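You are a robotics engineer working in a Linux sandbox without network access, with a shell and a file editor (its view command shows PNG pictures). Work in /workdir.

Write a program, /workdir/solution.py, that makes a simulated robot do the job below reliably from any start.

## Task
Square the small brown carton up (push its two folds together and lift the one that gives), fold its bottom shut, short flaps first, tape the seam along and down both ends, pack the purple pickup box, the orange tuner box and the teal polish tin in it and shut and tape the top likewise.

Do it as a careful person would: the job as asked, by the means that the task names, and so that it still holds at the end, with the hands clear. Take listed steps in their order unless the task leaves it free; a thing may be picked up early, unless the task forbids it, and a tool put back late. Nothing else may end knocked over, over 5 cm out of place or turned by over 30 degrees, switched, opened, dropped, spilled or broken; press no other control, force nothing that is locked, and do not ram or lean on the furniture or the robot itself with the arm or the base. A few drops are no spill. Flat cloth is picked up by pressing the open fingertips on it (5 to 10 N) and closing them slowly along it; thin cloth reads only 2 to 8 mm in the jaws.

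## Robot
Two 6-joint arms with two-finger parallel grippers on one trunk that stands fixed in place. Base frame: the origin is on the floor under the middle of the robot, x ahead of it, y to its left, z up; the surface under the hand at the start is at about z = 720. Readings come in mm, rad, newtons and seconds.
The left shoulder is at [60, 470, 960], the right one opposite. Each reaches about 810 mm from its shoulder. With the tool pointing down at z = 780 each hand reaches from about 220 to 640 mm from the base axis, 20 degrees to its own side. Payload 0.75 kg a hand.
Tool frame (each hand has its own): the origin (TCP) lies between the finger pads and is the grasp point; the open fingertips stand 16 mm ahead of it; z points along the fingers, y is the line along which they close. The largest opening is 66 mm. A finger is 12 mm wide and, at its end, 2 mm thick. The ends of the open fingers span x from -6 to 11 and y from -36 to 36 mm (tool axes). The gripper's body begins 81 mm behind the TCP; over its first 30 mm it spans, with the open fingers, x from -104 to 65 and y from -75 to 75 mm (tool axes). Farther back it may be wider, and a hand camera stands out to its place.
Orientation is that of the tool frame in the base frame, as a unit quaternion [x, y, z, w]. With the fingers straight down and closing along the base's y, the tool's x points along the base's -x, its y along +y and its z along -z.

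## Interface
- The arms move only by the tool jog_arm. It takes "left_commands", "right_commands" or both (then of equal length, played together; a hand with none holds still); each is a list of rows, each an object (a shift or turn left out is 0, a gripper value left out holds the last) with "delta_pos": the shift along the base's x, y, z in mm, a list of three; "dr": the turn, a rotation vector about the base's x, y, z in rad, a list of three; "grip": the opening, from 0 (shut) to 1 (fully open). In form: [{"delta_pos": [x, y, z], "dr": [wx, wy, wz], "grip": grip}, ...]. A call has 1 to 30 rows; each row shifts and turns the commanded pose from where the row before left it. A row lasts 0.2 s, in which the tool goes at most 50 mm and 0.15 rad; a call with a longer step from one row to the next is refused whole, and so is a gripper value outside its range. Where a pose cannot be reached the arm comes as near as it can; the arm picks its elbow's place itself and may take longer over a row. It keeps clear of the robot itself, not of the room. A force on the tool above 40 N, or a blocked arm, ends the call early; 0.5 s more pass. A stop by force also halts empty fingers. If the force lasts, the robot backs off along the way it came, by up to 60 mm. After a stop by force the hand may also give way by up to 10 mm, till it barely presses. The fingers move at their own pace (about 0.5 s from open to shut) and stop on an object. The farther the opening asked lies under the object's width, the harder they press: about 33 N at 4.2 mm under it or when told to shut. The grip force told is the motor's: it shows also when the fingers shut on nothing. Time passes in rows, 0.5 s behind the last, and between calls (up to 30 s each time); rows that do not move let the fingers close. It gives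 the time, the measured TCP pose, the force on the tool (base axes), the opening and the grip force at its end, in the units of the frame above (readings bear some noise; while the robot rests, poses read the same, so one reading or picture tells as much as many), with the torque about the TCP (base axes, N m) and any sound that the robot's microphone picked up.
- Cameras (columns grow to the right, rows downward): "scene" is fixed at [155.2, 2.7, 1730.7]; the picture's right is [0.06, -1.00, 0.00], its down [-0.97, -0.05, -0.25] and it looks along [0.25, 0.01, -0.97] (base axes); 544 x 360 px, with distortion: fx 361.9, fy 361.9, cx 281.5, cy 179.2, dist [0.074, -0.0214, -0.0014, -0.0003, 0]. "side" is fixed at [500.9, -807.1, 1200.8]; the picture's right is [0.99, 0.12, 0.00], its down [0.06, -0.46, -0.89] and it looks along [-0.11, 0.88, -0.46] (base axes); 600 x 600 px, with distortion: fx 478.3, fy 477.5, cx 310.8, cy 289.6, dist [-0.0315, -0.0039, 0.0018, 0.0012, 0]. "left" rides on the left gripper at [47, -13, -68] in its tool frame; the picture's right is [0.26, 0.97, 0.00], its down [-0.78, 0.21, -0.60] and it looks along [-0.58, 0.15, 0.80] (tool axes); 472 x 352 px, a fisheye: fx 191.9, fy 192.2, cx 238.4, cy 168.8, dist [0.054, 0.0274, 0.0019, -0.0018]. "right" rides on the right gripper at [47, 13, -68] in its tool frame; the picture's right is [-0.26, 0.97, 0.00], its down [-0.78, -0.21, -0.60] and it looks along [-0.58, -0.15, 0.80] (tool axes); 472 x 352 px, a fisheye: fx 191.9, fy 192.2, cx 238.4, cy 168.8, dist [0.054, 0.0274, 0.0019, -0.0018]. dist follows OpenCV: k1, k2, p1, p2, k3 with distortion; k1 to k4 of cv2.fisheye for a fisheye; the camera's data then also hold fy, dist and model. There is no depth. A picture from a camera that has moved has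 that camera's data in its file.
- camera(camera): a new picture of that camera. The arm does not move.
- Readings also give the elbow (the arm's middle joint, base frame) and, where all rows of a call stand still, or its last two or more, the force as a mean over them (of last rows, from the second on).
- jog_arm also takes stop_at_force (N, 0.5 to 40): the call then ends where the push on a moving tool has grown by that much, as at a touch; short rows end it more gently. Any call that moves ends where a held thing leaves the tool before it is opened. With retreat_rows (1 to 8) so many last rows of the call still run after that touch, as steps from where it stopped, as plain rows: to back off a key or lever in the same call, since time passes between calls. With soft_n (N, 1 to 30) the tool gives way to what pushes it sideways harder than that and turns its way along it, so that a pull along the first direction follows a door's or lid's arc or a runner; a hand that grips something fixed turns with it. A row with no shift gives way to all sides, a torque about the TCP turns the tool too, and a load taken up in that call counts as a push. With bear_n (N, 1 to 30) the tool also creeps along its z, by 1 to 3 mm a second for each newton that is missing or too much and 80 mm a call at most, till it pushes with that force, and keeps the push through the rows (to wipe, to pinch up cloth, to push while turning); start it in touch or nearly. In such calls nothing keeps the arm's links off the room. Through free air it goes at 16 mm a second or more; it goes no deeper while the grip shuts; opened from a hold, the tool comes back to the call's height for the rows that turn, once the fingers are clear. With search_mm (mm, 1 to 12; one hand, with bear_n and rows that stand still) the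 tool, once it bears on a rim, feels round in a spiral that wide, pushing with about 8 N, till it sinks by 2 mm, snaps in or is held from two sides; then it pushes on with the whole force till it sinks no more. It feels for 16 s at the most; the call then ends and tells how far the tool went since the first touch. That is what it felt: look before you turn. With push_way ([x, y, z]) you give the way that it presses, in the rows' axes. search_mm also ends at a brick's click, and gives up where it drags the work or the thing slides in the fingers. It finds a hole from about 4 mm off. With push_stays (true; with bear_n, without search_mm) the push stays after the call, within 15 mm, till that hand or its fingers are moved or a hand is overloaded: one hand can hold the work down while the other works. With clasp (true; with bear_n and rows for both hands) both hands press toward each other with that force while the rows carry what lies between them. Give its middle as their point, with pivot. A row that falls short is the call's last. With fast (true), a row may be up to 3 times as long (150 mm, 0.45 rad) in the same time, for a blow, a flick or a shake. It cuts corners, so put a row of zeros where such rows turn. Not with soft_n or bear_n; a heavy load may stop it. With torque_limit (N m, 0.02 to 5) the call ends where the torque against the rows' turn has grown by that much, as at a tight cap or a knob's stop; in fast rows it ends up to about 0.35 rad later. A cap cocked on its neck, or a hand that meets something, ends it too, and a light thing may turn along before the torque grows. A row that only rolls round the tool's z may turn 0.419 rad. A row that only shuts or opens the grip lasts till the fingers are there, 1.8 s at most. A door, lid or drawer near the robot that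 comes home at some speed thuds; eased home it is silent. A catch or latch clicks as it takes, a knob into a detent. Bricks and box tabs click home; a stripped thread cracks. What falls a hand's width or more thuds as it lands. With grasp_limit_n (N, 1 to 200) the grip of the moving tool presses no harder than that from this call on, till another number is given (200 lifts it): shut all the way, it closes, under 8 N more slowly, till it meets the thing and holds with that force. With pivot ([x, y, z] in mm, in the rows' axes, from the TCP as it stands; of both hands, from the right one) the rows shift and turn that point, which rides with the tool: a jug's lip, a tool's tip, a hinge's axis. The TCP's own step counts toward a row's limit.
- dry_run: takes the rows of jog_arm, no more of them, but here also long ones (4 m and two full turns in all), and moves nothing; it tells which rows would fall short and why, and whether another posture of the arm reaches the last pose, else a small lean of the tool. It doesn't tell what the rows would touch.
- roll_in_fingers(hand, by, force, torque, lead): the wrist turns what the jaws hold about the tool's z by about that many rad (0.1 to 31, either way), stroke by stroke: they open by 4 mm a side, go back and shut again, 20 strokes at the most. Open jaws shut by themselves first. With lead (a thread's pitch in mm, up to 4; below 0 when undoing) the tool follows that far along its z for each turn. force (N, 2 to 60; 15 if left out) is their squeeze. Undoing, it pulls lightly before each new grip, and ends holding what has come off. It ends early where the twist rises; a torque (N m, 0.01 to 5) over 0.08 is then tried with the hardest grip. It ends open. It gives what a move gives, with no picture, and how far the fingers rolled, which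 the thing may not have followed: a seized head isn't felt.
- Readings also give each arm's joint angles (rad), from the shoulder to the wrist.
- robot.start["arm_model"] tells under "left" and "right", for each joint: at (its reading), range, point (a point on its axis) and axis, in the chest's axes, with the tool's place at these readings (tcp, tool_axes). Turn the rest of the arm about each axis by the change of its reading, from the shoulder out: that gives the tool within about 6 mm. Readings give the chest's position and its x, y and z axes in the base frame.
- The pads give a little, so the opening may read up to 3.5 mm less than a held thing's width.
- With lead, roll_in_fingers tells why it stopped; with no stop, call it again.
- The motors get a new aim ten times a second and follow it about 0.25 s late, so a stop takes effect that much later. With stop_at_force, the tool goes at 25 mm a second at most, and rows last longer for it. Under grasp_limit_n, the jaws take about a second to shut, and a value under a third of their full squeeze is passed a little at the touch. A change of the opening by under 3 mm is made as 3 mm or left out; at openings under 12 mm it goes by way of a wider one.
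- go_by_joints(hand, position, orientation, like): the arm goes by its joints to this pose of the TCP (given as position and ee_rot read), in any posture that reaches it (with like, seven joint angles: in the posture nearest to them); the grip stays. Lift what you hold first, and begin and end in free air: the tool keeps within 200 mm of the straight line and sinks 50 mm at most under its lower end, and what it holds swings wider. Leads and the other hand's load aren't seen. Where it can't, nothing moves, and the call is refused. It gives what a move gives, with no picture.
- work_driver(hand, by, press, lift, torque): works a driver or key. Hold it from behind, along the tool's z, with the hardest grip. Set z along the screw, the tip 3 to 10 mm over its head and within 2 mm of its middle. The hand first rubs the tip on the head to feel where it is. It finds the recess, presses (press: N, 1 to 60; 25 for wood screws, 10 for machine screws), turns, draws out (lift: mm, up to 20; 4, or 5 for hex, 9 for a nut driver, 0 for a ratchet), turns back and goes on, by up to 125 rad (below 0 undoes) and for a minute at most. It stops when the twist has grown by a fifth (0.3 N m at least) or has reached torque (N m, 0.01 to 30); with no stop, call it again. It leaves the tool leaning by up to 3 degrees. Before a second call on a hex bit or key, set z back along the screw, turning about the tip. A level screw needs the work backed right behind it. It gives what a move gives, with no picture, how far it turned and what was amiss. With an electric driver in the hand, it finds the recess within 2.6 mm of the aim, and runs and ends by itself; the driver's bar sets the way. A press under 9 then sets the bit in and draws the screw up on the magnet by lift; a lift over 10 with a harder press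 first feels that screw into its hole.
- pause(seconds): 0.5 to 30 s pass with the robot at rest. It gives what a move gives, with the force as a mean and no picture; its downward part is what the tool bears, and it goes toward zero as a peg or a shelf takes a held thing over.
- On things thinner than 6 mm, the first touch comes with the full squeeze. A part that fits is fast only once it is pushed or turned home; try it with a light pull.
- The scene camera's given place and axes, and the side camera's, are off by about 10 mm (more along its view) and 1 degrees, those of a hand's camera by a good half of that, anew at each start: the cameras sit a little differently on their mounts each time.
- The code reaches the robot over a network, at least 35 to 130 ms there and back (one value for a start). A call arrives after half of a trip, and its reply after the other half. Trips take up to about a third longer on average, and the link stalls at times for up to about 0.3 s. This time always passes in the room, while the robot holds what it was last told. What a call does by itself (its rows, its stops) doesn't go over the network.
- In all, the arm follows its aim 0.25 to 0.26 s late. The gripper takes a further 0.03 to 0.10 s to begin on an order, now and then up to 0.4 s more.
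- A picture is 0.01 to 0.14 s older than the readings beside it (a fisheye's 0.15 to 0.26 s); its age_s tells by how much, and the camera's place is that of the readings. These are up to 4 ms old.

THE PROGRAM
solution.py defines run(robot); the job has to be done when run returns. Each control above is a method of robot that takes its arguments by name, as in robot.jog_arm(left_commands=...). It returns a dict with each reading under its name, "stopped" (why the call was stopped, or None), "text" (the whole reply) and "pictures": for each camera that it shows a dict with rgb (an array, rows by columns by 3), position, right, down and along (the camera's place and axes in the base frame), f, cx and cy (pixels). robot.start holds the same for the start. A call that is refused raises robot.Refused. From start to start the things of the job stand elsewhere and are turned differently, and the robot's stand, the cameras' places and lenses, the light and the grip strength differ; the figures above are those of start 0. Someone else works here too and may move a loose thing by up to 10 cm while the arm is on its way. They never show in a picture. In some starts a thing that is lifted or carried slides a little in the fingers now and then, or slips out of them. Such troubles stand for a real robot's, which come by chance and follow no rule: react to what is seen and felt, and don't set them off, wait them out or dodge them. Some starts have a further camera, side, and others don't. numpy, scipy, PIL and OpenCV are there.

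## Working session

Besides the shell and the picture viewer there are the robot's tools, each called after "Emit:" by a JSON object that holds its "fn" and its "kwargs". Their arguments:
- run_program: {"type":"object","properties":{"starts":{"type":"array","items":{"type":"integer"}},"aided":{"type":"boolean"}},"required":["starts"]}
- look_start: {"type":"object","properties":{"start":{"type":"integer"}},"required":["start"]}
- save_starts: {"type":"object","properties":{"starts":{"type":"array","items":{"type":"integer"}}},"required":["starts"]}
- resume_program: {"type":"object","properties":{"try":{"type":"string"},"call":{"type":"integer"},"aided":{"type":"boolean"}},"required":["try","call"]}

Start 0 reads:
clock: 0.0
left_position: [356.4, 218.0, 1037.9]
left_ee_rot: [0.002, 1.0, 0.005, -0.006]
left_ft_force: [0.5, 0.1, -0.3]
left_moment: [0.01, -0.01, 0.01]
left_opening: 66.0
left_gripper_force: 0.1
left_joint angles: [0.705, 0.112, 0.0, 1.506, 0.0, 1.541, 0.702]
left_elbow: [130.9, 410.1, 1251.9]
right_position: [336.4, -104.3, 1045.1]
right_ee_rot: [-0.003, 1.0, -0.005, -0.006]
right_ft_force: [-0.3, 1.6, -0.1]
right_moment: [-0.01, 0.01, -0.03]
right_opening: 66.0
right_gripper_force: 0.1
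right_joint angles: [0.922, 0.365, 0.0, 1.119, 0.003, 1.674, 0.916]
right_elbow: [158.0, -340.0, 1219.0]
chest position: [-0.1, 0.0, 960.1]
chest axes: [[1.0, -0.0002, 0.0], [0.0002, 1.0, 0.0], [0.0, 0.0, 1.0]]
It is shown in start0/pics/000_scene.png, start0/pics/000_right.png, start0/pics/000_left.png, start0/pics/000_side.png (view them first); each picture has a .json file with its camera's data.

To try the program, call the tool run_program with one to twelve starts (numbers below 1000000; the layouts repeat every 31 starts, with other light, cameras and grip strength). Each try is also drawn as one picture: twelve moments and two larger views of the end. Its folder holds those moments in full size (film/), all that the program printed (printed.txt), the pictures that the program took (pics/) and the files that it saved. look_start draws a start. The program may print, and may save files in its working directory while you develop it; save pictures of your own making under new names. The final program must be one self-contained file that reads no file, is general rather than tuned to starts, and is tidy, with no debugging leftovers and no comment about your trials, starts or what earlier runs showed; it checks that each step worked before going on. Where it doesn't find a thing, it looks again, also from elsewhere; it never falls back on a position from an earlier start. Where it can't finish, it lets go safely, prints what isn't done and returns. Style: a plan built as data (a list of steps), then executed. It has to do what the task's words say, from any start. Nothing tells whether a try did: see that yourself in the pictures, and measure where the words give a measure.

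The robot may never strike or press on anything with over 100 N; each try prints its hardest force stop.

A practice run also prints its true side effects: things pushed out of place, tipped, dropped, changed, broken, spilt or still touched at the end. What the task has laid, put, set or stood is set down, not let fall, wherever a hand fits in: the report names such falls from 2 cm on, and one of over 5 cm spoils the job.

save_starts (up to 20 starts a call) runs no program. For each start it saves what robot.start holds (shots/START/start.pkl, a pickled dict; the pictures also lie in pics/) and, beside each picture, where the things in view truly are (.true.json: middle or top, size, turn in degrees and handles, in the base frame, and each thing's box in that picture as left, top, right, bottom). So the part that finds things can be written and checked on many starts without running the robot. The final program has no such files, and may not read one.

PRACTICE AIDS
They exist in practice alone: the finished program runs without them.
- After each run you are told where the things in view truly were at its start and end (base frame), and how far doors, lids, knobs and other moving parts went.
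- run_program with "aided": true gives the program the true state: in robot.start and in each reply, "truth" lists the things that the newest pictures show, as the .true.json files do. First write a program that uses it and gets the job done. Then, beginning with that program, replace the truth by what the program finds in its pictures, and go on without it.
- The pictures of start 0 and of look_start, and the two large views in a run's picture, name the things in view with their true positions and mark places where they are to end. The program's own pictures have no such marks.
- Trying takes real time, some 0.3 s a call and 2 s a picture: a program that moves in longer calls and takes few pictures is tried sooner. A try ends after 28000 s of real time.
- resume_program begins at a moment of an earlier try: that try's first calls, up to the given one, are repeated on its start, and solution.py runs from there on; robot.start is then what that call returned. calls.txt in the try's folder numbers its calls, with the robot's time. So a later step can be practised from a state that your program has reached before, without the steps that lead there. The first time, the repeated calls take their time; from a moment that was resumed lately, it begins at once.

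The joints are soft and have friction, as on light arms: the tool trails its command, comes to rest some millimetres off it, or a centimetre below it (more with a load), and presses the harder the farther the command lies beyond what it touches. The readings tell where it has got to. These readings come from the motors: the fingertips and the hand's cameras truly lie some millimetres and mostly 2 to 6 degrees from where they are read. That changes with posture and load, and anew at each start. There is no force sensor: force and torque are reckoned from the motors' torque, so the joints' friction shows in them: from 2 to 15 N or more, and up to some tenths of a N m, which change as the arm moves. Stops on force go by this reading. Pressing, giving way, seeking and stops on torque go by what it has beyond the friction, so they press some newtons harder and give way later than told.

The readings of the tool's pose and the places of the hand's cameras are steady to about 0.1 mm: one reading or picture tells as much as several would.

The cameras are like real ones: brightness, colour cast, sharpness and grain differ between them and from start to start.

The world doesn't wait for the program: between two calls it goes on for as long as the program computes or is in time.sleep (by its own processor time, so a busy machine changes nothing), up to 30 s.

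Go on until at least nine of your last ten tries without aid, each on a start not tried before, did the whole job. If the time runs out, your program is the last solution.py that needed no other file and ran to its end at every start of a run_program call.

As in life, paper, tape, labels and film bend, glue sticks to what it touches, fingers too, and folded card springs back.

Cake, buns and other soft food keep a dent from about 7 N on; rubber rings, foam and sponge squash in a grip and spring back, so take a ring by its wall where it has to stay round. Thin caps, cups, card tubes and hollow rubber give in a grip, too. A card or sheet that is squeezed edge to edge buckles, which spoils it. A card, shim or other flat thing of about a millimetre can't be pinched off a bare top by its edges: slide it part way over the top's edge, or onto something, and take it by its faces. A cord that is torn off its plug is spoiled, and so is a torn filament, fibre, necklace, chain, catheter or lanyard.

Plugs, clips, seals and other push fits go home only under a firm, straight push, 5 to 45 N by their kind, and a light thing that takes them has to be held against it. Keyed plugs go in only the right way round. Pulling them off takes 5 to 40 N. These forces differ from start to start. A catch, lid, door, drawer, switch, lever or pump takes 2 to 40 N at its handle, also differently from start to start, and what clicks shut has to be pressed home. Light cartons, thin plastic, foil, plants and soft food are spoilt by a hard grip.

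```bash
cd /workdir; ls -laR . | head -50; cat start0/pics/*.json; nproc; free -g; python3 -V
```

```text
.:
total 16
drwxr-xr-x  4 agent agent 4096 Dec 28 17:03 .
drwxr-xr-x 22 root  root  4096 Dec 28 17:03 ..
drwxr-xr-x  2 agent agent 4096 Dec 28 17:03 pics
drwxr-xr-x  3 agent agent 4096 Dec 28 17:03 start0

./pics:
total 8
drwxr-xr-x 2 agent agent 4096 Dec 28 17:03 .
drwxr-xr-x 4 agent agent 4096 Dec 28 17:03 ..

./start0:
total 12
drwxr-xr-x 3 agent agent 4096 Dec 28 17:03 .
drwxr-xr-x 4 agent agent 4096 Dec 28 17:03 ..
drwxr-xr-x 2 agent agent 4096 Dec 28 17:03 pics

./start0/pics:
total 1400
drwxr-xr-x 2 agent agent   4096 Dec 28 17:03 .
drwxr-xr-x 3 agent agent   4096 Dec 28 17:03 ..
-rw-r--r-- 1 agent agent    269 Jan  1  1970 000_left.json
-rw-r--r-- 1 agent agent 287741 Jan  1  1970 000_left.png
-rw-r--r-- 1 agent agent    272 Jan  1  1970 000_right.json
-rw-r--r-- 1 agent agent 251288 Jan  1  1970 000_right.png
-rw-r--r-- 1 agent agent    273 Jan  1  1970 000_scene.json
-rw-r--r-- 1 agent agent 280389 Jan  1  1970 000_scene.png
-rw-r--r-- 1 agent agent    274 Jan  1  1970 000_side.json
-rw-r--r-- 1 agent agent 580782 Jan  1  1970 000_side.png
{"position": [310.3, 203.9, 1105.0], "right": [-0.2521, 0.9676, 0.0144], "down": [0.7841, 0.1956, 0.589], "along": [0.5672, 0.1597, -0.8079], "f": 191.9, "cx": 238.4, "cy": 168.8, "fy": 192.2, "dist": [0.054, 0.0274, 0.0019, -0.0018], "model": "fisheye", "age_s": 0.18}{"position": [288.8, -91.6, 1113.9], "right": [0.252, 0.9677, -0.0134], "down": [0.7845, -0.1962, 0.5883], "along": [0.5666, -0.1588, -0.8086], "f": 191.9, "cx": 238.4, "cy": 168.8, "fy": 192.2, "dist": [0.054, 0.0274, 0.0019, -0.0018], "model": "fisheye", "age_s": 0.166}{"position": [155.2, 2.7, 1730.7], "right": [0.0564, -0.9984, 0.0], "down": [-0.9679, -0.0547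, -0.2455], "along": [0.2451, 0.0138, -0.9694], "f": 361.9, "cx": 281.5, "cy": 179.2, "fy": 361.9, "dist": [0.074, -0.0214, -0.0014, -0.0003, 0], "model": "radial", "age_s": 0.033}{"position": [500.9, -807.1, 1200.8], "right": [0.9923, 0.1236, 0.0], "down": [0.057, -0.4578, -0.8872], "along": [-0.1096, 0.8804, -0.4613], "f": 478.3, "cx": 310.8, "cy": 289.6, "fy": 477.5, "dist": [-0.0315, -0.0039, 0.0018, 0.0012, 0], "model": "radial", "age_s": 0.044}2
               total        used        free      shared  buff/cache   available
Mem:               3           0           3           0           0           3
Swap:              0           0           0
Python 3.13.15
```

View /workdir/start0/pics/000_scene.png

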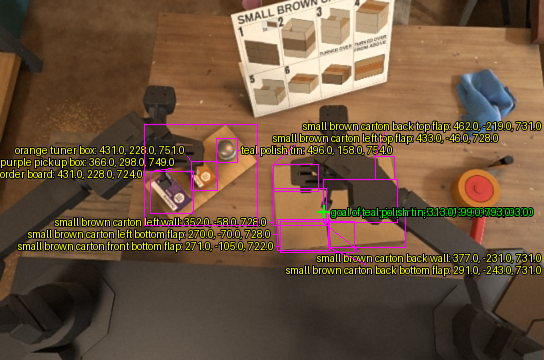

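View /workdir/start0/pics/000_side.png

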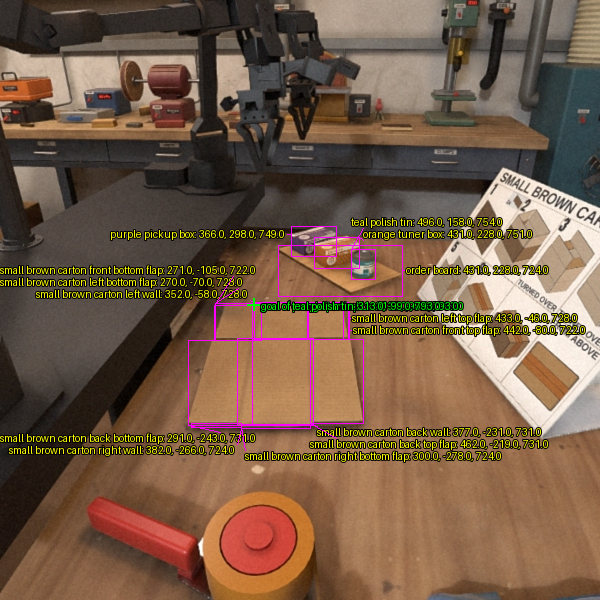

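View /workdir/start0/pics/000_left.png

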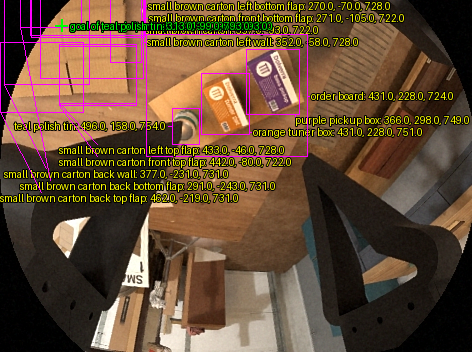

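View /workdir/start0/pics/000_right.png

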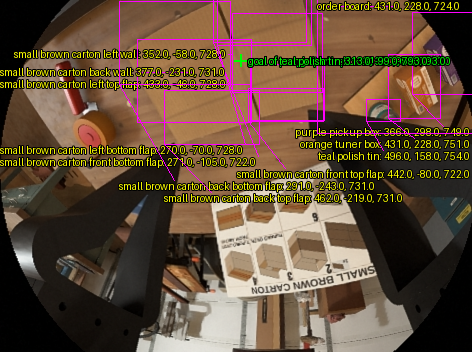

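Emit:
{"fn": "save_starts", "kwargs": {"starts": [0,1,2,3,4,5,6,7,8,9,10,11,12,13,14,15,16,17,18,19]}}

```text
shots/0: start.pkl, pics/000_scene.true.json, pics/000_right.true.json, pics/000_left.true.json, pics/000_side.true.json
shots/1: start.pkl, pics/000_scene.true.json, pics/000_right.true.json, pics/000_left.true.json, pics/000_side.true.json
shots/2: start.pkl, pics/000_scene.true.json, pics/000_right.true.json, pics/000_left.true.json, pics/000_side.true.json
shots/3: start.pkl, pics/000_scene.true.json, pics/000_right.true.json, pics/000_left.true.json, pics/000_side.true.json
shots/4: start.pkl, pics/000_scene.true.json, pics/000_right.true.json, pics/000_left.true.json, pics/000_side.true.json
shots/5: start.pkl, pics/000_scene.true.json, pics/000_right.true.json, pics/000_left.true.json, pics/000_side.true.json
shots/6: start.pkl, pics/000_scene.true.json, pics/000_right.true.json, pics/000_left.true.json, pics/000_side.true.json
shots/7: start.pkl, pics/000_scene.true.json, pics/000_right.true.json, pics/000_left.true.json, pics/000_side.true.json
shots/8: start.pkl, pics/000_scene.true.json, pics/000_right.true.json, pics/000_left.true.json, pics/000_side.true.json
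shots/9: start.pkl, pics/000_scene.true.json, pics/000_right.true.json, pics/000_left.true.json, pics/000_side.true.json
shots/10: start.pkl, pics/000_scene.true.json, pics/000_right.true.json, pics/000_left.true.json, pics/000_side.true.json
shots/11: start.pkl, pics/000_scene.true.json, pics/000_right.true.json, pics/000_left.true.json, pics/000_side.true.json
shots/12: start.pkl, pics/000_scene.true.json, pics/000_right.true.json, pics/000_left.true.json, pics/000_side.true.json
shots/13: start.pkl, pics/000_scene.true.json, pics/000_right.true.json, pics/000_left.true.json, pics/000_side.true.json
shots/14: start.pkl, pics/000_scene.true.json, pics/000_right.true.json, pics/000_left.true.json, pics/000_side.true.json
shots/15: start.pkl, pics/000_scene.true.json, pics/000_right.true.json, pics/000_left.true.json, pics/000_side.true.json
shots/16: start.pkl, pics/000_scene.true.json, pics/000_right.true.json, pics/000_left.true.json, pics/000_side.true.json
shots/17: start.pkl, pics/000_scene.true.json, pics/000_right.true.json, pics/000_left.true.json, pics/000_side.true.json
shots/18: start.pkl, pics/000_scene.true.json, pics/000_right.true.json, pics/000_left.true.json, pics/000_side.true.json
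shots/19: start.pkl, pics/000_scene.true.json, pics/000_right.true.json, pics/000_left.true.json, pics/000_side.true.json
```

Emit:
{"fn": "save_starts", "kwargs": {"starts": [20,21,22,23,24,25,26,27,28,29,30]}}

```text
shots/20: start.pkl, pics/000_scene.true.json, pics/000_right.true.json, pics/000_left.true.json, pics/000_side.true.json
shots/21: start.pkl, pics/000_scene.true.json, pics/000_right.true.json, pics/000_left.true.json, pics/000_side.true.json
shots/22: start.pkl, pics/000_scene.true.json, pics/000_right.true.json, pics/000_left.true.json, pics/000_side.true.json
shots/23: start.pkl, pics/000_scene.true.json, pics/000_right.true.json, pics/000_left.true.json, pics/000_side.true.json
shots/24: start.pkl, pics/000_scene.true.json, pics/000_right.true.json, pics/000_left.true.json, pics/000_side.true.json
shots/25: start.pkl, pics/000_scene.true.json, pics/000_right.true.json, pics/000_left.true.json, pics/000_side.true.json
shots/26: start.pkl, pics/000_scene.true.json, pics/000_right.true.json, pics/000_left.true.json, pics/000_side.true.json
shots/27: start.pkl, pics/000_scene.true.json, pics/000_right.true.json, pics/000_left.true.json, pics/000_side.true.json
shots/28: start.pkl, pics/000_scene.true.json, pics/000_right.true.json, pics/000_left.true.json, pics/000_side.true.json
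shots/29: start.pkl, pics/000_scene.true.json, pics/000_right.true.json, pics/000_left.true.json, pics/000_side.true.json
shots/30: start.pkl, pics/000_scene.true.json, pics/000_right.true.json, pics/000_left.true.json, pics/000_side.true.json
```

```bash
cd /workdir; ls shots/0 shots/0/pics; cat shots/0/pics/000_scene.true.json; echo; cat shots/0/pics/000_side.true.json | head -c 6000; python3 -c "
import pickle
s=pickle.load(open('shots/0/start.pkl','rb'))
for k,v in s.items():
    if k=='pictures':
        for c,p in v.items(): print(c,{a:(b if a!='rgb' else b.shape) for a,b in p.items()})
    else: print(k,':',v)
"
```

```text
shots/0:
pics
start.pkl

shots/0/pics:
000_left.json
000_left.png
000_left.true.json
000_right.json
000_right.png
000_right.true.json
000_scene.json
000_scene.png
000_scene.true.json
000_side.json
000_side.png
000_side.true.json
{"time_s": 0.0, "things": [{"name": "small brown carton", "centre": [357.0, -93.0, 722.0], "size": [210.0, 101.0, 4.0], "yaw": -82.0, "tilt": 0, "foot_top_z": [720.0, 723.0]}, {"name": "purple pickup box", "centre": [366.0, 298.0, 749.0], "size": [100.0, 55.0, 40.0], "yaw": 46.0, "tilt": 0, "foot_top_z": [729.0, 769.0], "box": [150, 171, 193, 213]}, {"name": "small brown carton inside", "top": [313.0, -99.0, 793.0], "size": [198.0, 128.0], "yaw": -82.0}, {"name": "orange tuner box", "centre": [431.0, 228.0, 751.0], "size": [95.0, 50.0, 45.0], "yaw": 39.0, "tilt": 0, "foot_top_z": [729.0, 774.0], "box": [191, 161, 217, 190]}, {"name": "teal polish tin", "centre": [496.0, 158.0, 754.0], "size": [52.0, 52.0, 50.0], "yaw": 43.0, "tilt": 0, "foot_top_z": [729.0, 779.0], "box": [216, 138, 237, 162]}, {"name": "small brown carton left wall", "centre": [352.0, -58.0, 728.0], "moves": "turns", "axis": [-0.99, -0.14, 0.0], "pivot":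 [362.0, -127.0, 729.0], "now": 2.0, "shut_open": [90.0, 0.0], "box": [273, 188, 326, 225]}, {"name": "order board", "centre": [431.0, 228.0, 724.0], "size": [150.0, 290.0, 9.0], "yaw": 43.0, "tilt": 0, "foot_top_z": [720.0, 729.0], "box": [144, 124, 257, 225]}, {"name": "small brown carton left bottom flap", "centre": [270.0, -70.0, 728.0], "handles": [[246.0, -96.0, 729.0]], "moves": "turns", "axis": [0.14, -0.99, 0.03], "pivot": [305.0, -65.0, 728.0], "now": 0.0, "shut_open": [90.0, 0.0], "box": [277, 219, 329, 250]}, {"name": "small brown carton front bottom flap", "centre": [271.0, -105.0, 722.0], "handles": [[239.0, -75.0, 722.0]], "moves": "turns", "axis": [-0.14, 0.99, 0.0], "pivot": [307.0, -100.0, 722.0], "now": 0.0, "shut_open": [90.0, 0.0], "box": [280, 221, 354, 252]}, {"name": "small brown carton left top flap", "centre": [433.0, -46.0, 728.0], "handles": [[460.0, -42.0, 728.0]], "moves": "turns", "axis": [-0.14, 0.99, -0.03], "pivot": [398.0, -51.0, 728.0], "now": 0.0, "shut_open": [90.0, 0.0], "box": [273, 164, 318, 191]}, {"name": "small brown carton front top flap", "centre": [442.0, -80.0, 722.0], "handles": [[469.0, -77.0, 722.0]], "moves": "turns", "axis": [0.14, -0.99, 0.0], "pivot": [407.0, -85.0, 722.0], "now": 0.0, "shut_open": [90.0, 0.0]}, {"name": "small brown carton back wall", "centre": [377.0, -231.0, 731.0], "moves": "turns", "axis": [-0.99, -0.14, 0.0], "pivot": [391.0, -335.0, 729.0], "now": 178.0, "shut_open": [90.0, 0.0], "box": [323, 179, 397, 222]}, {"name": "small brown carton back bottom flap", "centre": [291.0, -243.0, 731.0], "handles": [[269.0, -281.0, 731.0]], "moves": "turns", "axis": [0.14, -0.99, 0.0], "pivot": [326.0, -238.0, 731.0], "now": 0.0, "shut_open": [90.0, 0.0], "box": [328, 215, 405, 247]}, {"name": "small brown carton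 back top flap", "centre": [462.0, -219.0, 731.0], "handles": [[489.0, -215.0, 731.0]], "moves": "turns", "axis": [-0.14, 0.99, 0.0], "pivot": [427.0, -224.0, 731.0], "now": 0.0, "shut_open": [90.0, 0.0], "box": [375, 156, 394, 179]}, {"name": "small brown carton right wall", "centre": [382.0, -266.0, 724.0], "moves": "turns", "axis": [-0.99, -0.14, 0.0], "pivot": [372.0, -197.0, 723.0], "now": 2.0, "shut_open": [90.0, 0.0]}, {"name": "small brown carton right bottom flap", "centre": [300.0, -278.0, 724.0], "handles": [[270.0, -259.0, 723.0]], "moves": "turns", "axis": [-0.14, 0.99, -0.03], "pivot": [335.0, -273.0, 724.0], "now": -0.0, "shut_open": [90.0, 0.0]}]}
{"time_s": 0.0, "things": [{"name": "small brown carton", "centre": [357.0, -93.0, 722.0], "size": [210.0, 101.0, 4.0], "yaw": -82.0, "tilt": 0, "foot_top_z": [720.0, 723.0]}, {"name": "purple pickup box", "centre": [366.0, 298.0, 749.0], "size": [100.0, 55.0, 40.0], "yaw": 46.0, "tilt": 0, "foot_top_z": [729.0, 769.0], "box": [291, 226, 336, 256]}, {"name": "small brown carton inside", "top": [313.0, -99.0, 793.0], "size": [198.0, 128.0], "yaw": -82.0}, {"name": "orange tuner box", "centre": [431.0, 228.0, 751.0], "size": [95.0, 50.0, 45.0], "yaw": 39.0, "tilt": 0, "foot_top_z": [729.0, 774.0], "box": [314, 237, 359, 268]}, {"name": "teal polish tin", "centre": [496.0, 158.0, 754.0], "size": [52.0, 52.0, 50.0], "yaw": 43.0, "tilt": 0, "foot_top_z": [729.0, 779.0], "box": [351, 249, 375, 279]}, {"name": "small brown carton left wall", "centre": [352.0, -58.0, 728.0], "moves": "turns", "axis": [-0.99, -0.14, 0.0], "pivot": [362.0, -127.0, 729.0], "now": 2.0, "shut_open": [90.0, 0.0], "box": [254, 302, 308, 339]}, {"name": "order board", "centre": [431.0, 228.0, 724.0], "size": [150.0, 290.0, 9.0], "yaw": 43.0, "tilt":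 0, "foot_top_z": [720.0, 729.0], "box": [278, 245, 402, 296]}, {"name": "small brown carton left bottom flap", "centre": [270.0, -70.0, 728.0], "handles": [[246.0, -96.0, 729.0]], "moves": "turns", "axis": [0.14, -0.99, 0.03], "pivot": [305.0, -65.0, 728.0], "now": 0.0, "shut_open": [90.0, 0.0], "box": [215, 303, 261, 340]}, {"name": "small brown carton front bottom flap", "centre": [271.0, -105.0, 722.0], "handles": [[239.0, -75.0, 722.0]], "moves": "turns", "axis": [-0.14, 0.99, 0.0], "pivot": [307.0, -100.0, 722.0], "now": 0.0, "shut_open": [90.0, 0.0], "box": [214, 305, 252, 340]}, {"name": "small brown carton left top flap", "centre": [433.0, -46.0, 728.0], "handles": [[460.0, -42.0, 728.0]], "moves": "turns", "axis": [-0.14, 0.99, -0.03], "pivot": [398.0, -51.0, 728.0], "now": 0.0, "shut_open": [90.0, 0.0], "box": [307, 302, 348, 339]}, {"name": "small brown carton front top flap", "centre": [442.0, -80.0, 722.0], "handles": [[469.0, -77.0, 722.0]], "moves": "turns", "axis": [0.14, -0.99, 0.0], "pivot": [407.0, -85.0, 722.0], "now": 0.0, "shut_open": [90.0, 0.0], "box": [343, 304, 349, 339]}, {"name": "small brown carton back wall", "centre": [377.0, -231.0, 731.0], "moves": "turns", "axis": [-0.99, -0.14, 0.0], "pivot": [391.0, -335.0, 729.0], "now": 178.0, "shut_open": [90.0, 0.0], "box": [237, 338, 313, 425]}, {"name": "small brown carton back bottom flap", "centre": [291.0, -243.0, 731.0], "handles": [[269.0, -281.0, 731.0]], "moves": "turns", "axis": [0.14, -0.99, 0.0], "pivot": [326.0, -238.0, 731.0], "now": 0.0, "shut_open": [90.0, 0.0], "box": [188, 340, 252, 425]}, {"name": "small brown carton back top flap", "centre": [462.0, -219.0, 731.0], "handles": [[489.0, -215.0, 731.0]], "moves": "turns", "axis": [-0.14, 0.99, 0.0], "pivot": [427.0, -224.0, 731.0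], "now": 0.0, "shut_open": [90.0, 0.0], "box": [310, 339, 363, 423]}, {"name": "small brown carton right wall", "centre": [382.0, -266.0, 724.0], "moves": "turns", "axis": [-0.99, -0.14, 0.0], "pivot": [372.0, -197.0, 723.0], "now": 2.0, "shut_open": [90.0, 0.0], "box": [241, 424, 310, 428]}, {"name": "small brown carton right bottom flap", "centre": [300.0, -278.0, 724.0], "handles": [[270.0, -259.0, 723.0]], "moves": "turns", "axis": [-0.14, 0.99, -0.03], "pivot": [335.0, -273.0, 724.0], "now": -0.0, "shut_open": [90.0, 0.0], "box": [191, 423, 241, 427]}]}stopped : None
text : clock: 0.0
left_position: [356.4, 218.0, 1037.9]
left_ee_rot: [0.002, 1.0, 0.005, -0.006]
left_ft_force: [0.5, 0.1, -0.3]
left_moment: [0.01, -0.01, 0.01]
left_opening: 66.0
left_gripper_force: 0.1
left_joint angles: [0.705, 0.112, 0.0, 1.506, 0.0, 1.541, 0.702]
left_elbow: [130.9, 410.1, 1251.9]
right_position: [336.4, -104.3, 1045.1]
right_ee_rot: [-0.003, 1.0, -0.005, -0.006]
right_ft_force: [-0.3, 1.6, -0.1]
right_moment: [-0.01, 0.01, -0.03]
right_opening: 66.0
right_gripper_force: 0.1
right_joint angles: [0.922, 0.365, 0.0, 1.119, 0.003, 1.674, 0.916]
right_elbow: [158.0, -340.0, 1219.0]
chest position: [-0.1, 0.0, 960.1]
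chest axes: [[1.0, -0.0002, 0.0], [0.0002, 1.0, 0.0], [0.0, 0.0, 1.0]]
clock : 0.0
left_position : [356.4, 218.0, 1037.9]
left_ee_rot : [0.002, 1.0, 0.005, -0.006]
left_ft_force : [0.5, 0.1, -0.3]
left_moment : [0.01, -0.01, 0.01]
left_opening : 66.0
left_gripper_force : 0.1
left_joint angles : [0.705, 0.112, 0.0, 1.506, 0.0, 1.541, 0.702]
left_elbow : [130.9, 410.1, 1251.9]
right_position : [336.4, -104.3, 1045.1]
right_ee_rot : [-0.003, 1.0, -0.005, -0.006]
right_ft_force : [-0.3, 1.6, -0.1]
right_moment : [-0.01, 0.01, -0.03]
right_opening : 66.0
right_gripper_force : 0.1
right_joint angles : [0.922, 0.365, 0.0, 1.119, 0.003, 1.674, 0.916]
right_elbow : [158.0, -340.0, 1219.0]
chest position : [-0.1, 0.0, 960.1]
chest axes : [[1.0, -0.0002, 0.0], [0.0002, 1.0, 0.0], [0.0, 0.0, 1.0]]
scene {'position': array([ 155.2,    2.7, 1730.7]), 'right': array([ 0.0564, -0.9984,  0.    ]), 'down': array([-0.9679, -0.0547, -0.2455]), 'along': array([ 0.2451,  0.0138, -0.9694]), 'f': 361.9, 'cx': 281.5, 'cy': 179.2, 'fy': 361.9, 'dist': array([ 0.074 , -0.0214, -0.0014, -0.0003,  0.    ]), 'model': 'radial', 'age_s': 0.033, 'rgb': (360, 544, 3)}
right {'position': array([ 288.8,  -91.6, 1113.9]), 'right': array([ 0.252 ,  0.9677, -0.0134]), 'down': array([ 0.7845, -0.1962,  0.5883]), 'along': array([ 0.5666, -0.1588, -0.8086]), 'f': 191.9, 'cx': 238.4, 'cy': 168.8, 'fy': 192.2, 'dist': array([ 0.054 ,  0.0274,  0.0019, -0.0018]), 'model': 'fisheye', 'age_s': 0.166, 'rgb': (352, 472, 3)}
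left {'position': array([ 310.3,  203.9, 1105. ]), 'right': array([-0.2521,  0.9676,  0.0144]), 'down': array([0.7841, 0.1956, 0.589 ]), 'along': array([ 0.5672,  0.1597, -0.8079]), 'f': 191.9, 'cx': 238.4, 'cy': 168.8, 'fy': 192.2, 'dist': array([ 0.054 ,  0.0274,  0.0019, -0.0018]), 'model': 'fisheye', 'age_s': 0.18, 'rgb': (352, 472, 3)}
side {'position': array([ 500.9, -807.1, 1200.8]), 'right': array([0.9923, 0.1236, 0.    ]), 'down': array([ 0.057 , -0.4578, -0.8872]), 'along': array([-0.1096,  0.8804, -0.4613]), 'f': 478.3, 'cx': 310.8, 'cy': 289.6, 'fy': 477.5, 'dist': array([-0.0315, -0.0039,  0.0018,  0.0012,  0.    ]), 'model': 'radial', 'age_s': 0.044, 'rgb': (600, 600, 3)}
arm_model : {'left': {'at': [0.70494, 0.11118, 0.00017, 1.50587, -0.00017, 1.54095, 0.70127], 'range': [[-3.05433, 3.05433], [-1.81514, 1.22173], [0.0, 0.0], [0.03491, 3.10669], [-3.05433, 3.05433], [-1.8326, 2.19911], [-3.05433, 3.05433]], 'point': [[60.0, 470.0, -48.1], [60.0, 470.0, 0.0], [60.0, 470.0, 0.0], [130.4, 410.1, 291.5], [282.6, 280.6, 282.3], [358.7, 215.9, 277.7], [357.4, 217.0, 173.0]], 'axis': [[0.0, 0.0, -1.0], [0.648, 0.7616, 0.0], [0.0, 0.0, 0.0], [0.648, 0.7616, 0.0], [-0.7608, 0.6473, 0.0462], [0.648, 0.7616, 0.0003], [0.0122, -0.0107, 0.9999]], 'slides': [False, False, False, False, False, False, False], 'tcp': [356.3, 218.0, 78.0], 'tool_axes': [[-0.9999, 0.003, 0.0115], [0.0031, 0.9999, 0.0107], [-0.0114, 0.0107, -0.9999]]}, 'right': {'at': [0.92206, 0.3653, 0.00017, 1.11876, 0.00384, 1.67395, 0.9163], 'range': [[-3.05433, 3.05433], [-1.81514, 1.22173], [0.0, 0.0], [0.03491, 3.10669], [-3.05433, 3.05433], [-1.8326, 2.19911], [-3.05433, 3.05433]], 'point': [[60.0, -470.0, -48.0], [60.0, -470.0, 0.0], [60.0, -470.0, 0.0], [158.4, -340.3, 258.9], [278.8, -181.5, 276.2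], [339.0, -102.1, 284.9], [337.6, -103.3, 180.1]], 'axis': [[0.0, 0.0, 1.0], [-0.7968, 0.6042, 0.0], [0.0, 0.0, 0.0], [-0.7968, 0.6042, 0.0], [0.602, 0.7938, 0.0865], [-0.797, 0.604, 0.0038], [-0.0131, -0.0109, -0.9999]], 'slides': [False, False, False, False, False, False, False], 'tcp': [336.4, -104.3, 85.2], 'tool_axes': [[-0.9999, -0.0051, 0.0123], [-0.0053, 0.9999, -0.0109], [-0.0123, -0.0109, -0.9999]]}}
```

```bash
cd /workdir; mkdir -p tools view; cat > tools/up.py <<'E'
import sys
from PIL import Image
# up.py src out x0 y0 x1 y1 scale
a=sys.argv
im=Image.open(a[1]).convert('RGB')
if len(a)>4:
    im=im.crop(tuple(int(v) for v in a[3:7])); s=float(a[7])
else: s=float(a[3])
im.resize((int(im.width*s),int(im.height*s)),Image.BICUBIC).save(a[2])
E
python3 tools/up.py shots/0/pics/000_scene.png view/a.png 2.5
python3 tools/up.py shots/0/pics/000_side.png view/b.png 400 150 600 450 4
python3 - <<'E'
import json
for s in range(31):
    t={}
    for c in ['scene','side','left','right']:
        for th in json.load(open(f'shots/{s}/pics/000_{c}.true.json'))['things']:
            t[th['name']]=th
    c=t['small brown carton']
    print(s,c['centre'],c['size'],c['yaw'],c['foot_top_z'],'| ins',t['small brown carton inside']['top'],t['small brown carton inside']['size'], '| back',t['small brown carton back wall']['centre'],t['small brown carton back wall']['now'])
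    print('    ',[(k,v['centre'],v['size'],v['yaw']) for k,v in t.items() if 'carton' not in k])
E
```

```text
0 [357.0, -93.0, 722.0] [210.0, 101.0, 4.0] -82.0 [720.0, 723.0] | ins [313.0, -99.0, 793.0] [198.0, 128.0] | back [377.0, -231.0, 731.0] 178.0
     [('purple pickup box', [366.0, 298.0, 749.0], [100.0, 55.0, 40.0], 46.0), ('orange tuner box', [431.0, 228.0, 751.0], [95.0, 50.0, 45.0], 39.0), ('teal polish tin', [496.0, 158.0, 754.0], [52.0, 52.0, 50.0], 43.0), ('order board', [431.0, 228.0, 724.0], [150.0, 290.0, 9.0], 43.0)]Traceback (most recent call last):
  File "<stdin>", line 7, in <module>
KeyError: 'small brown carton'
```

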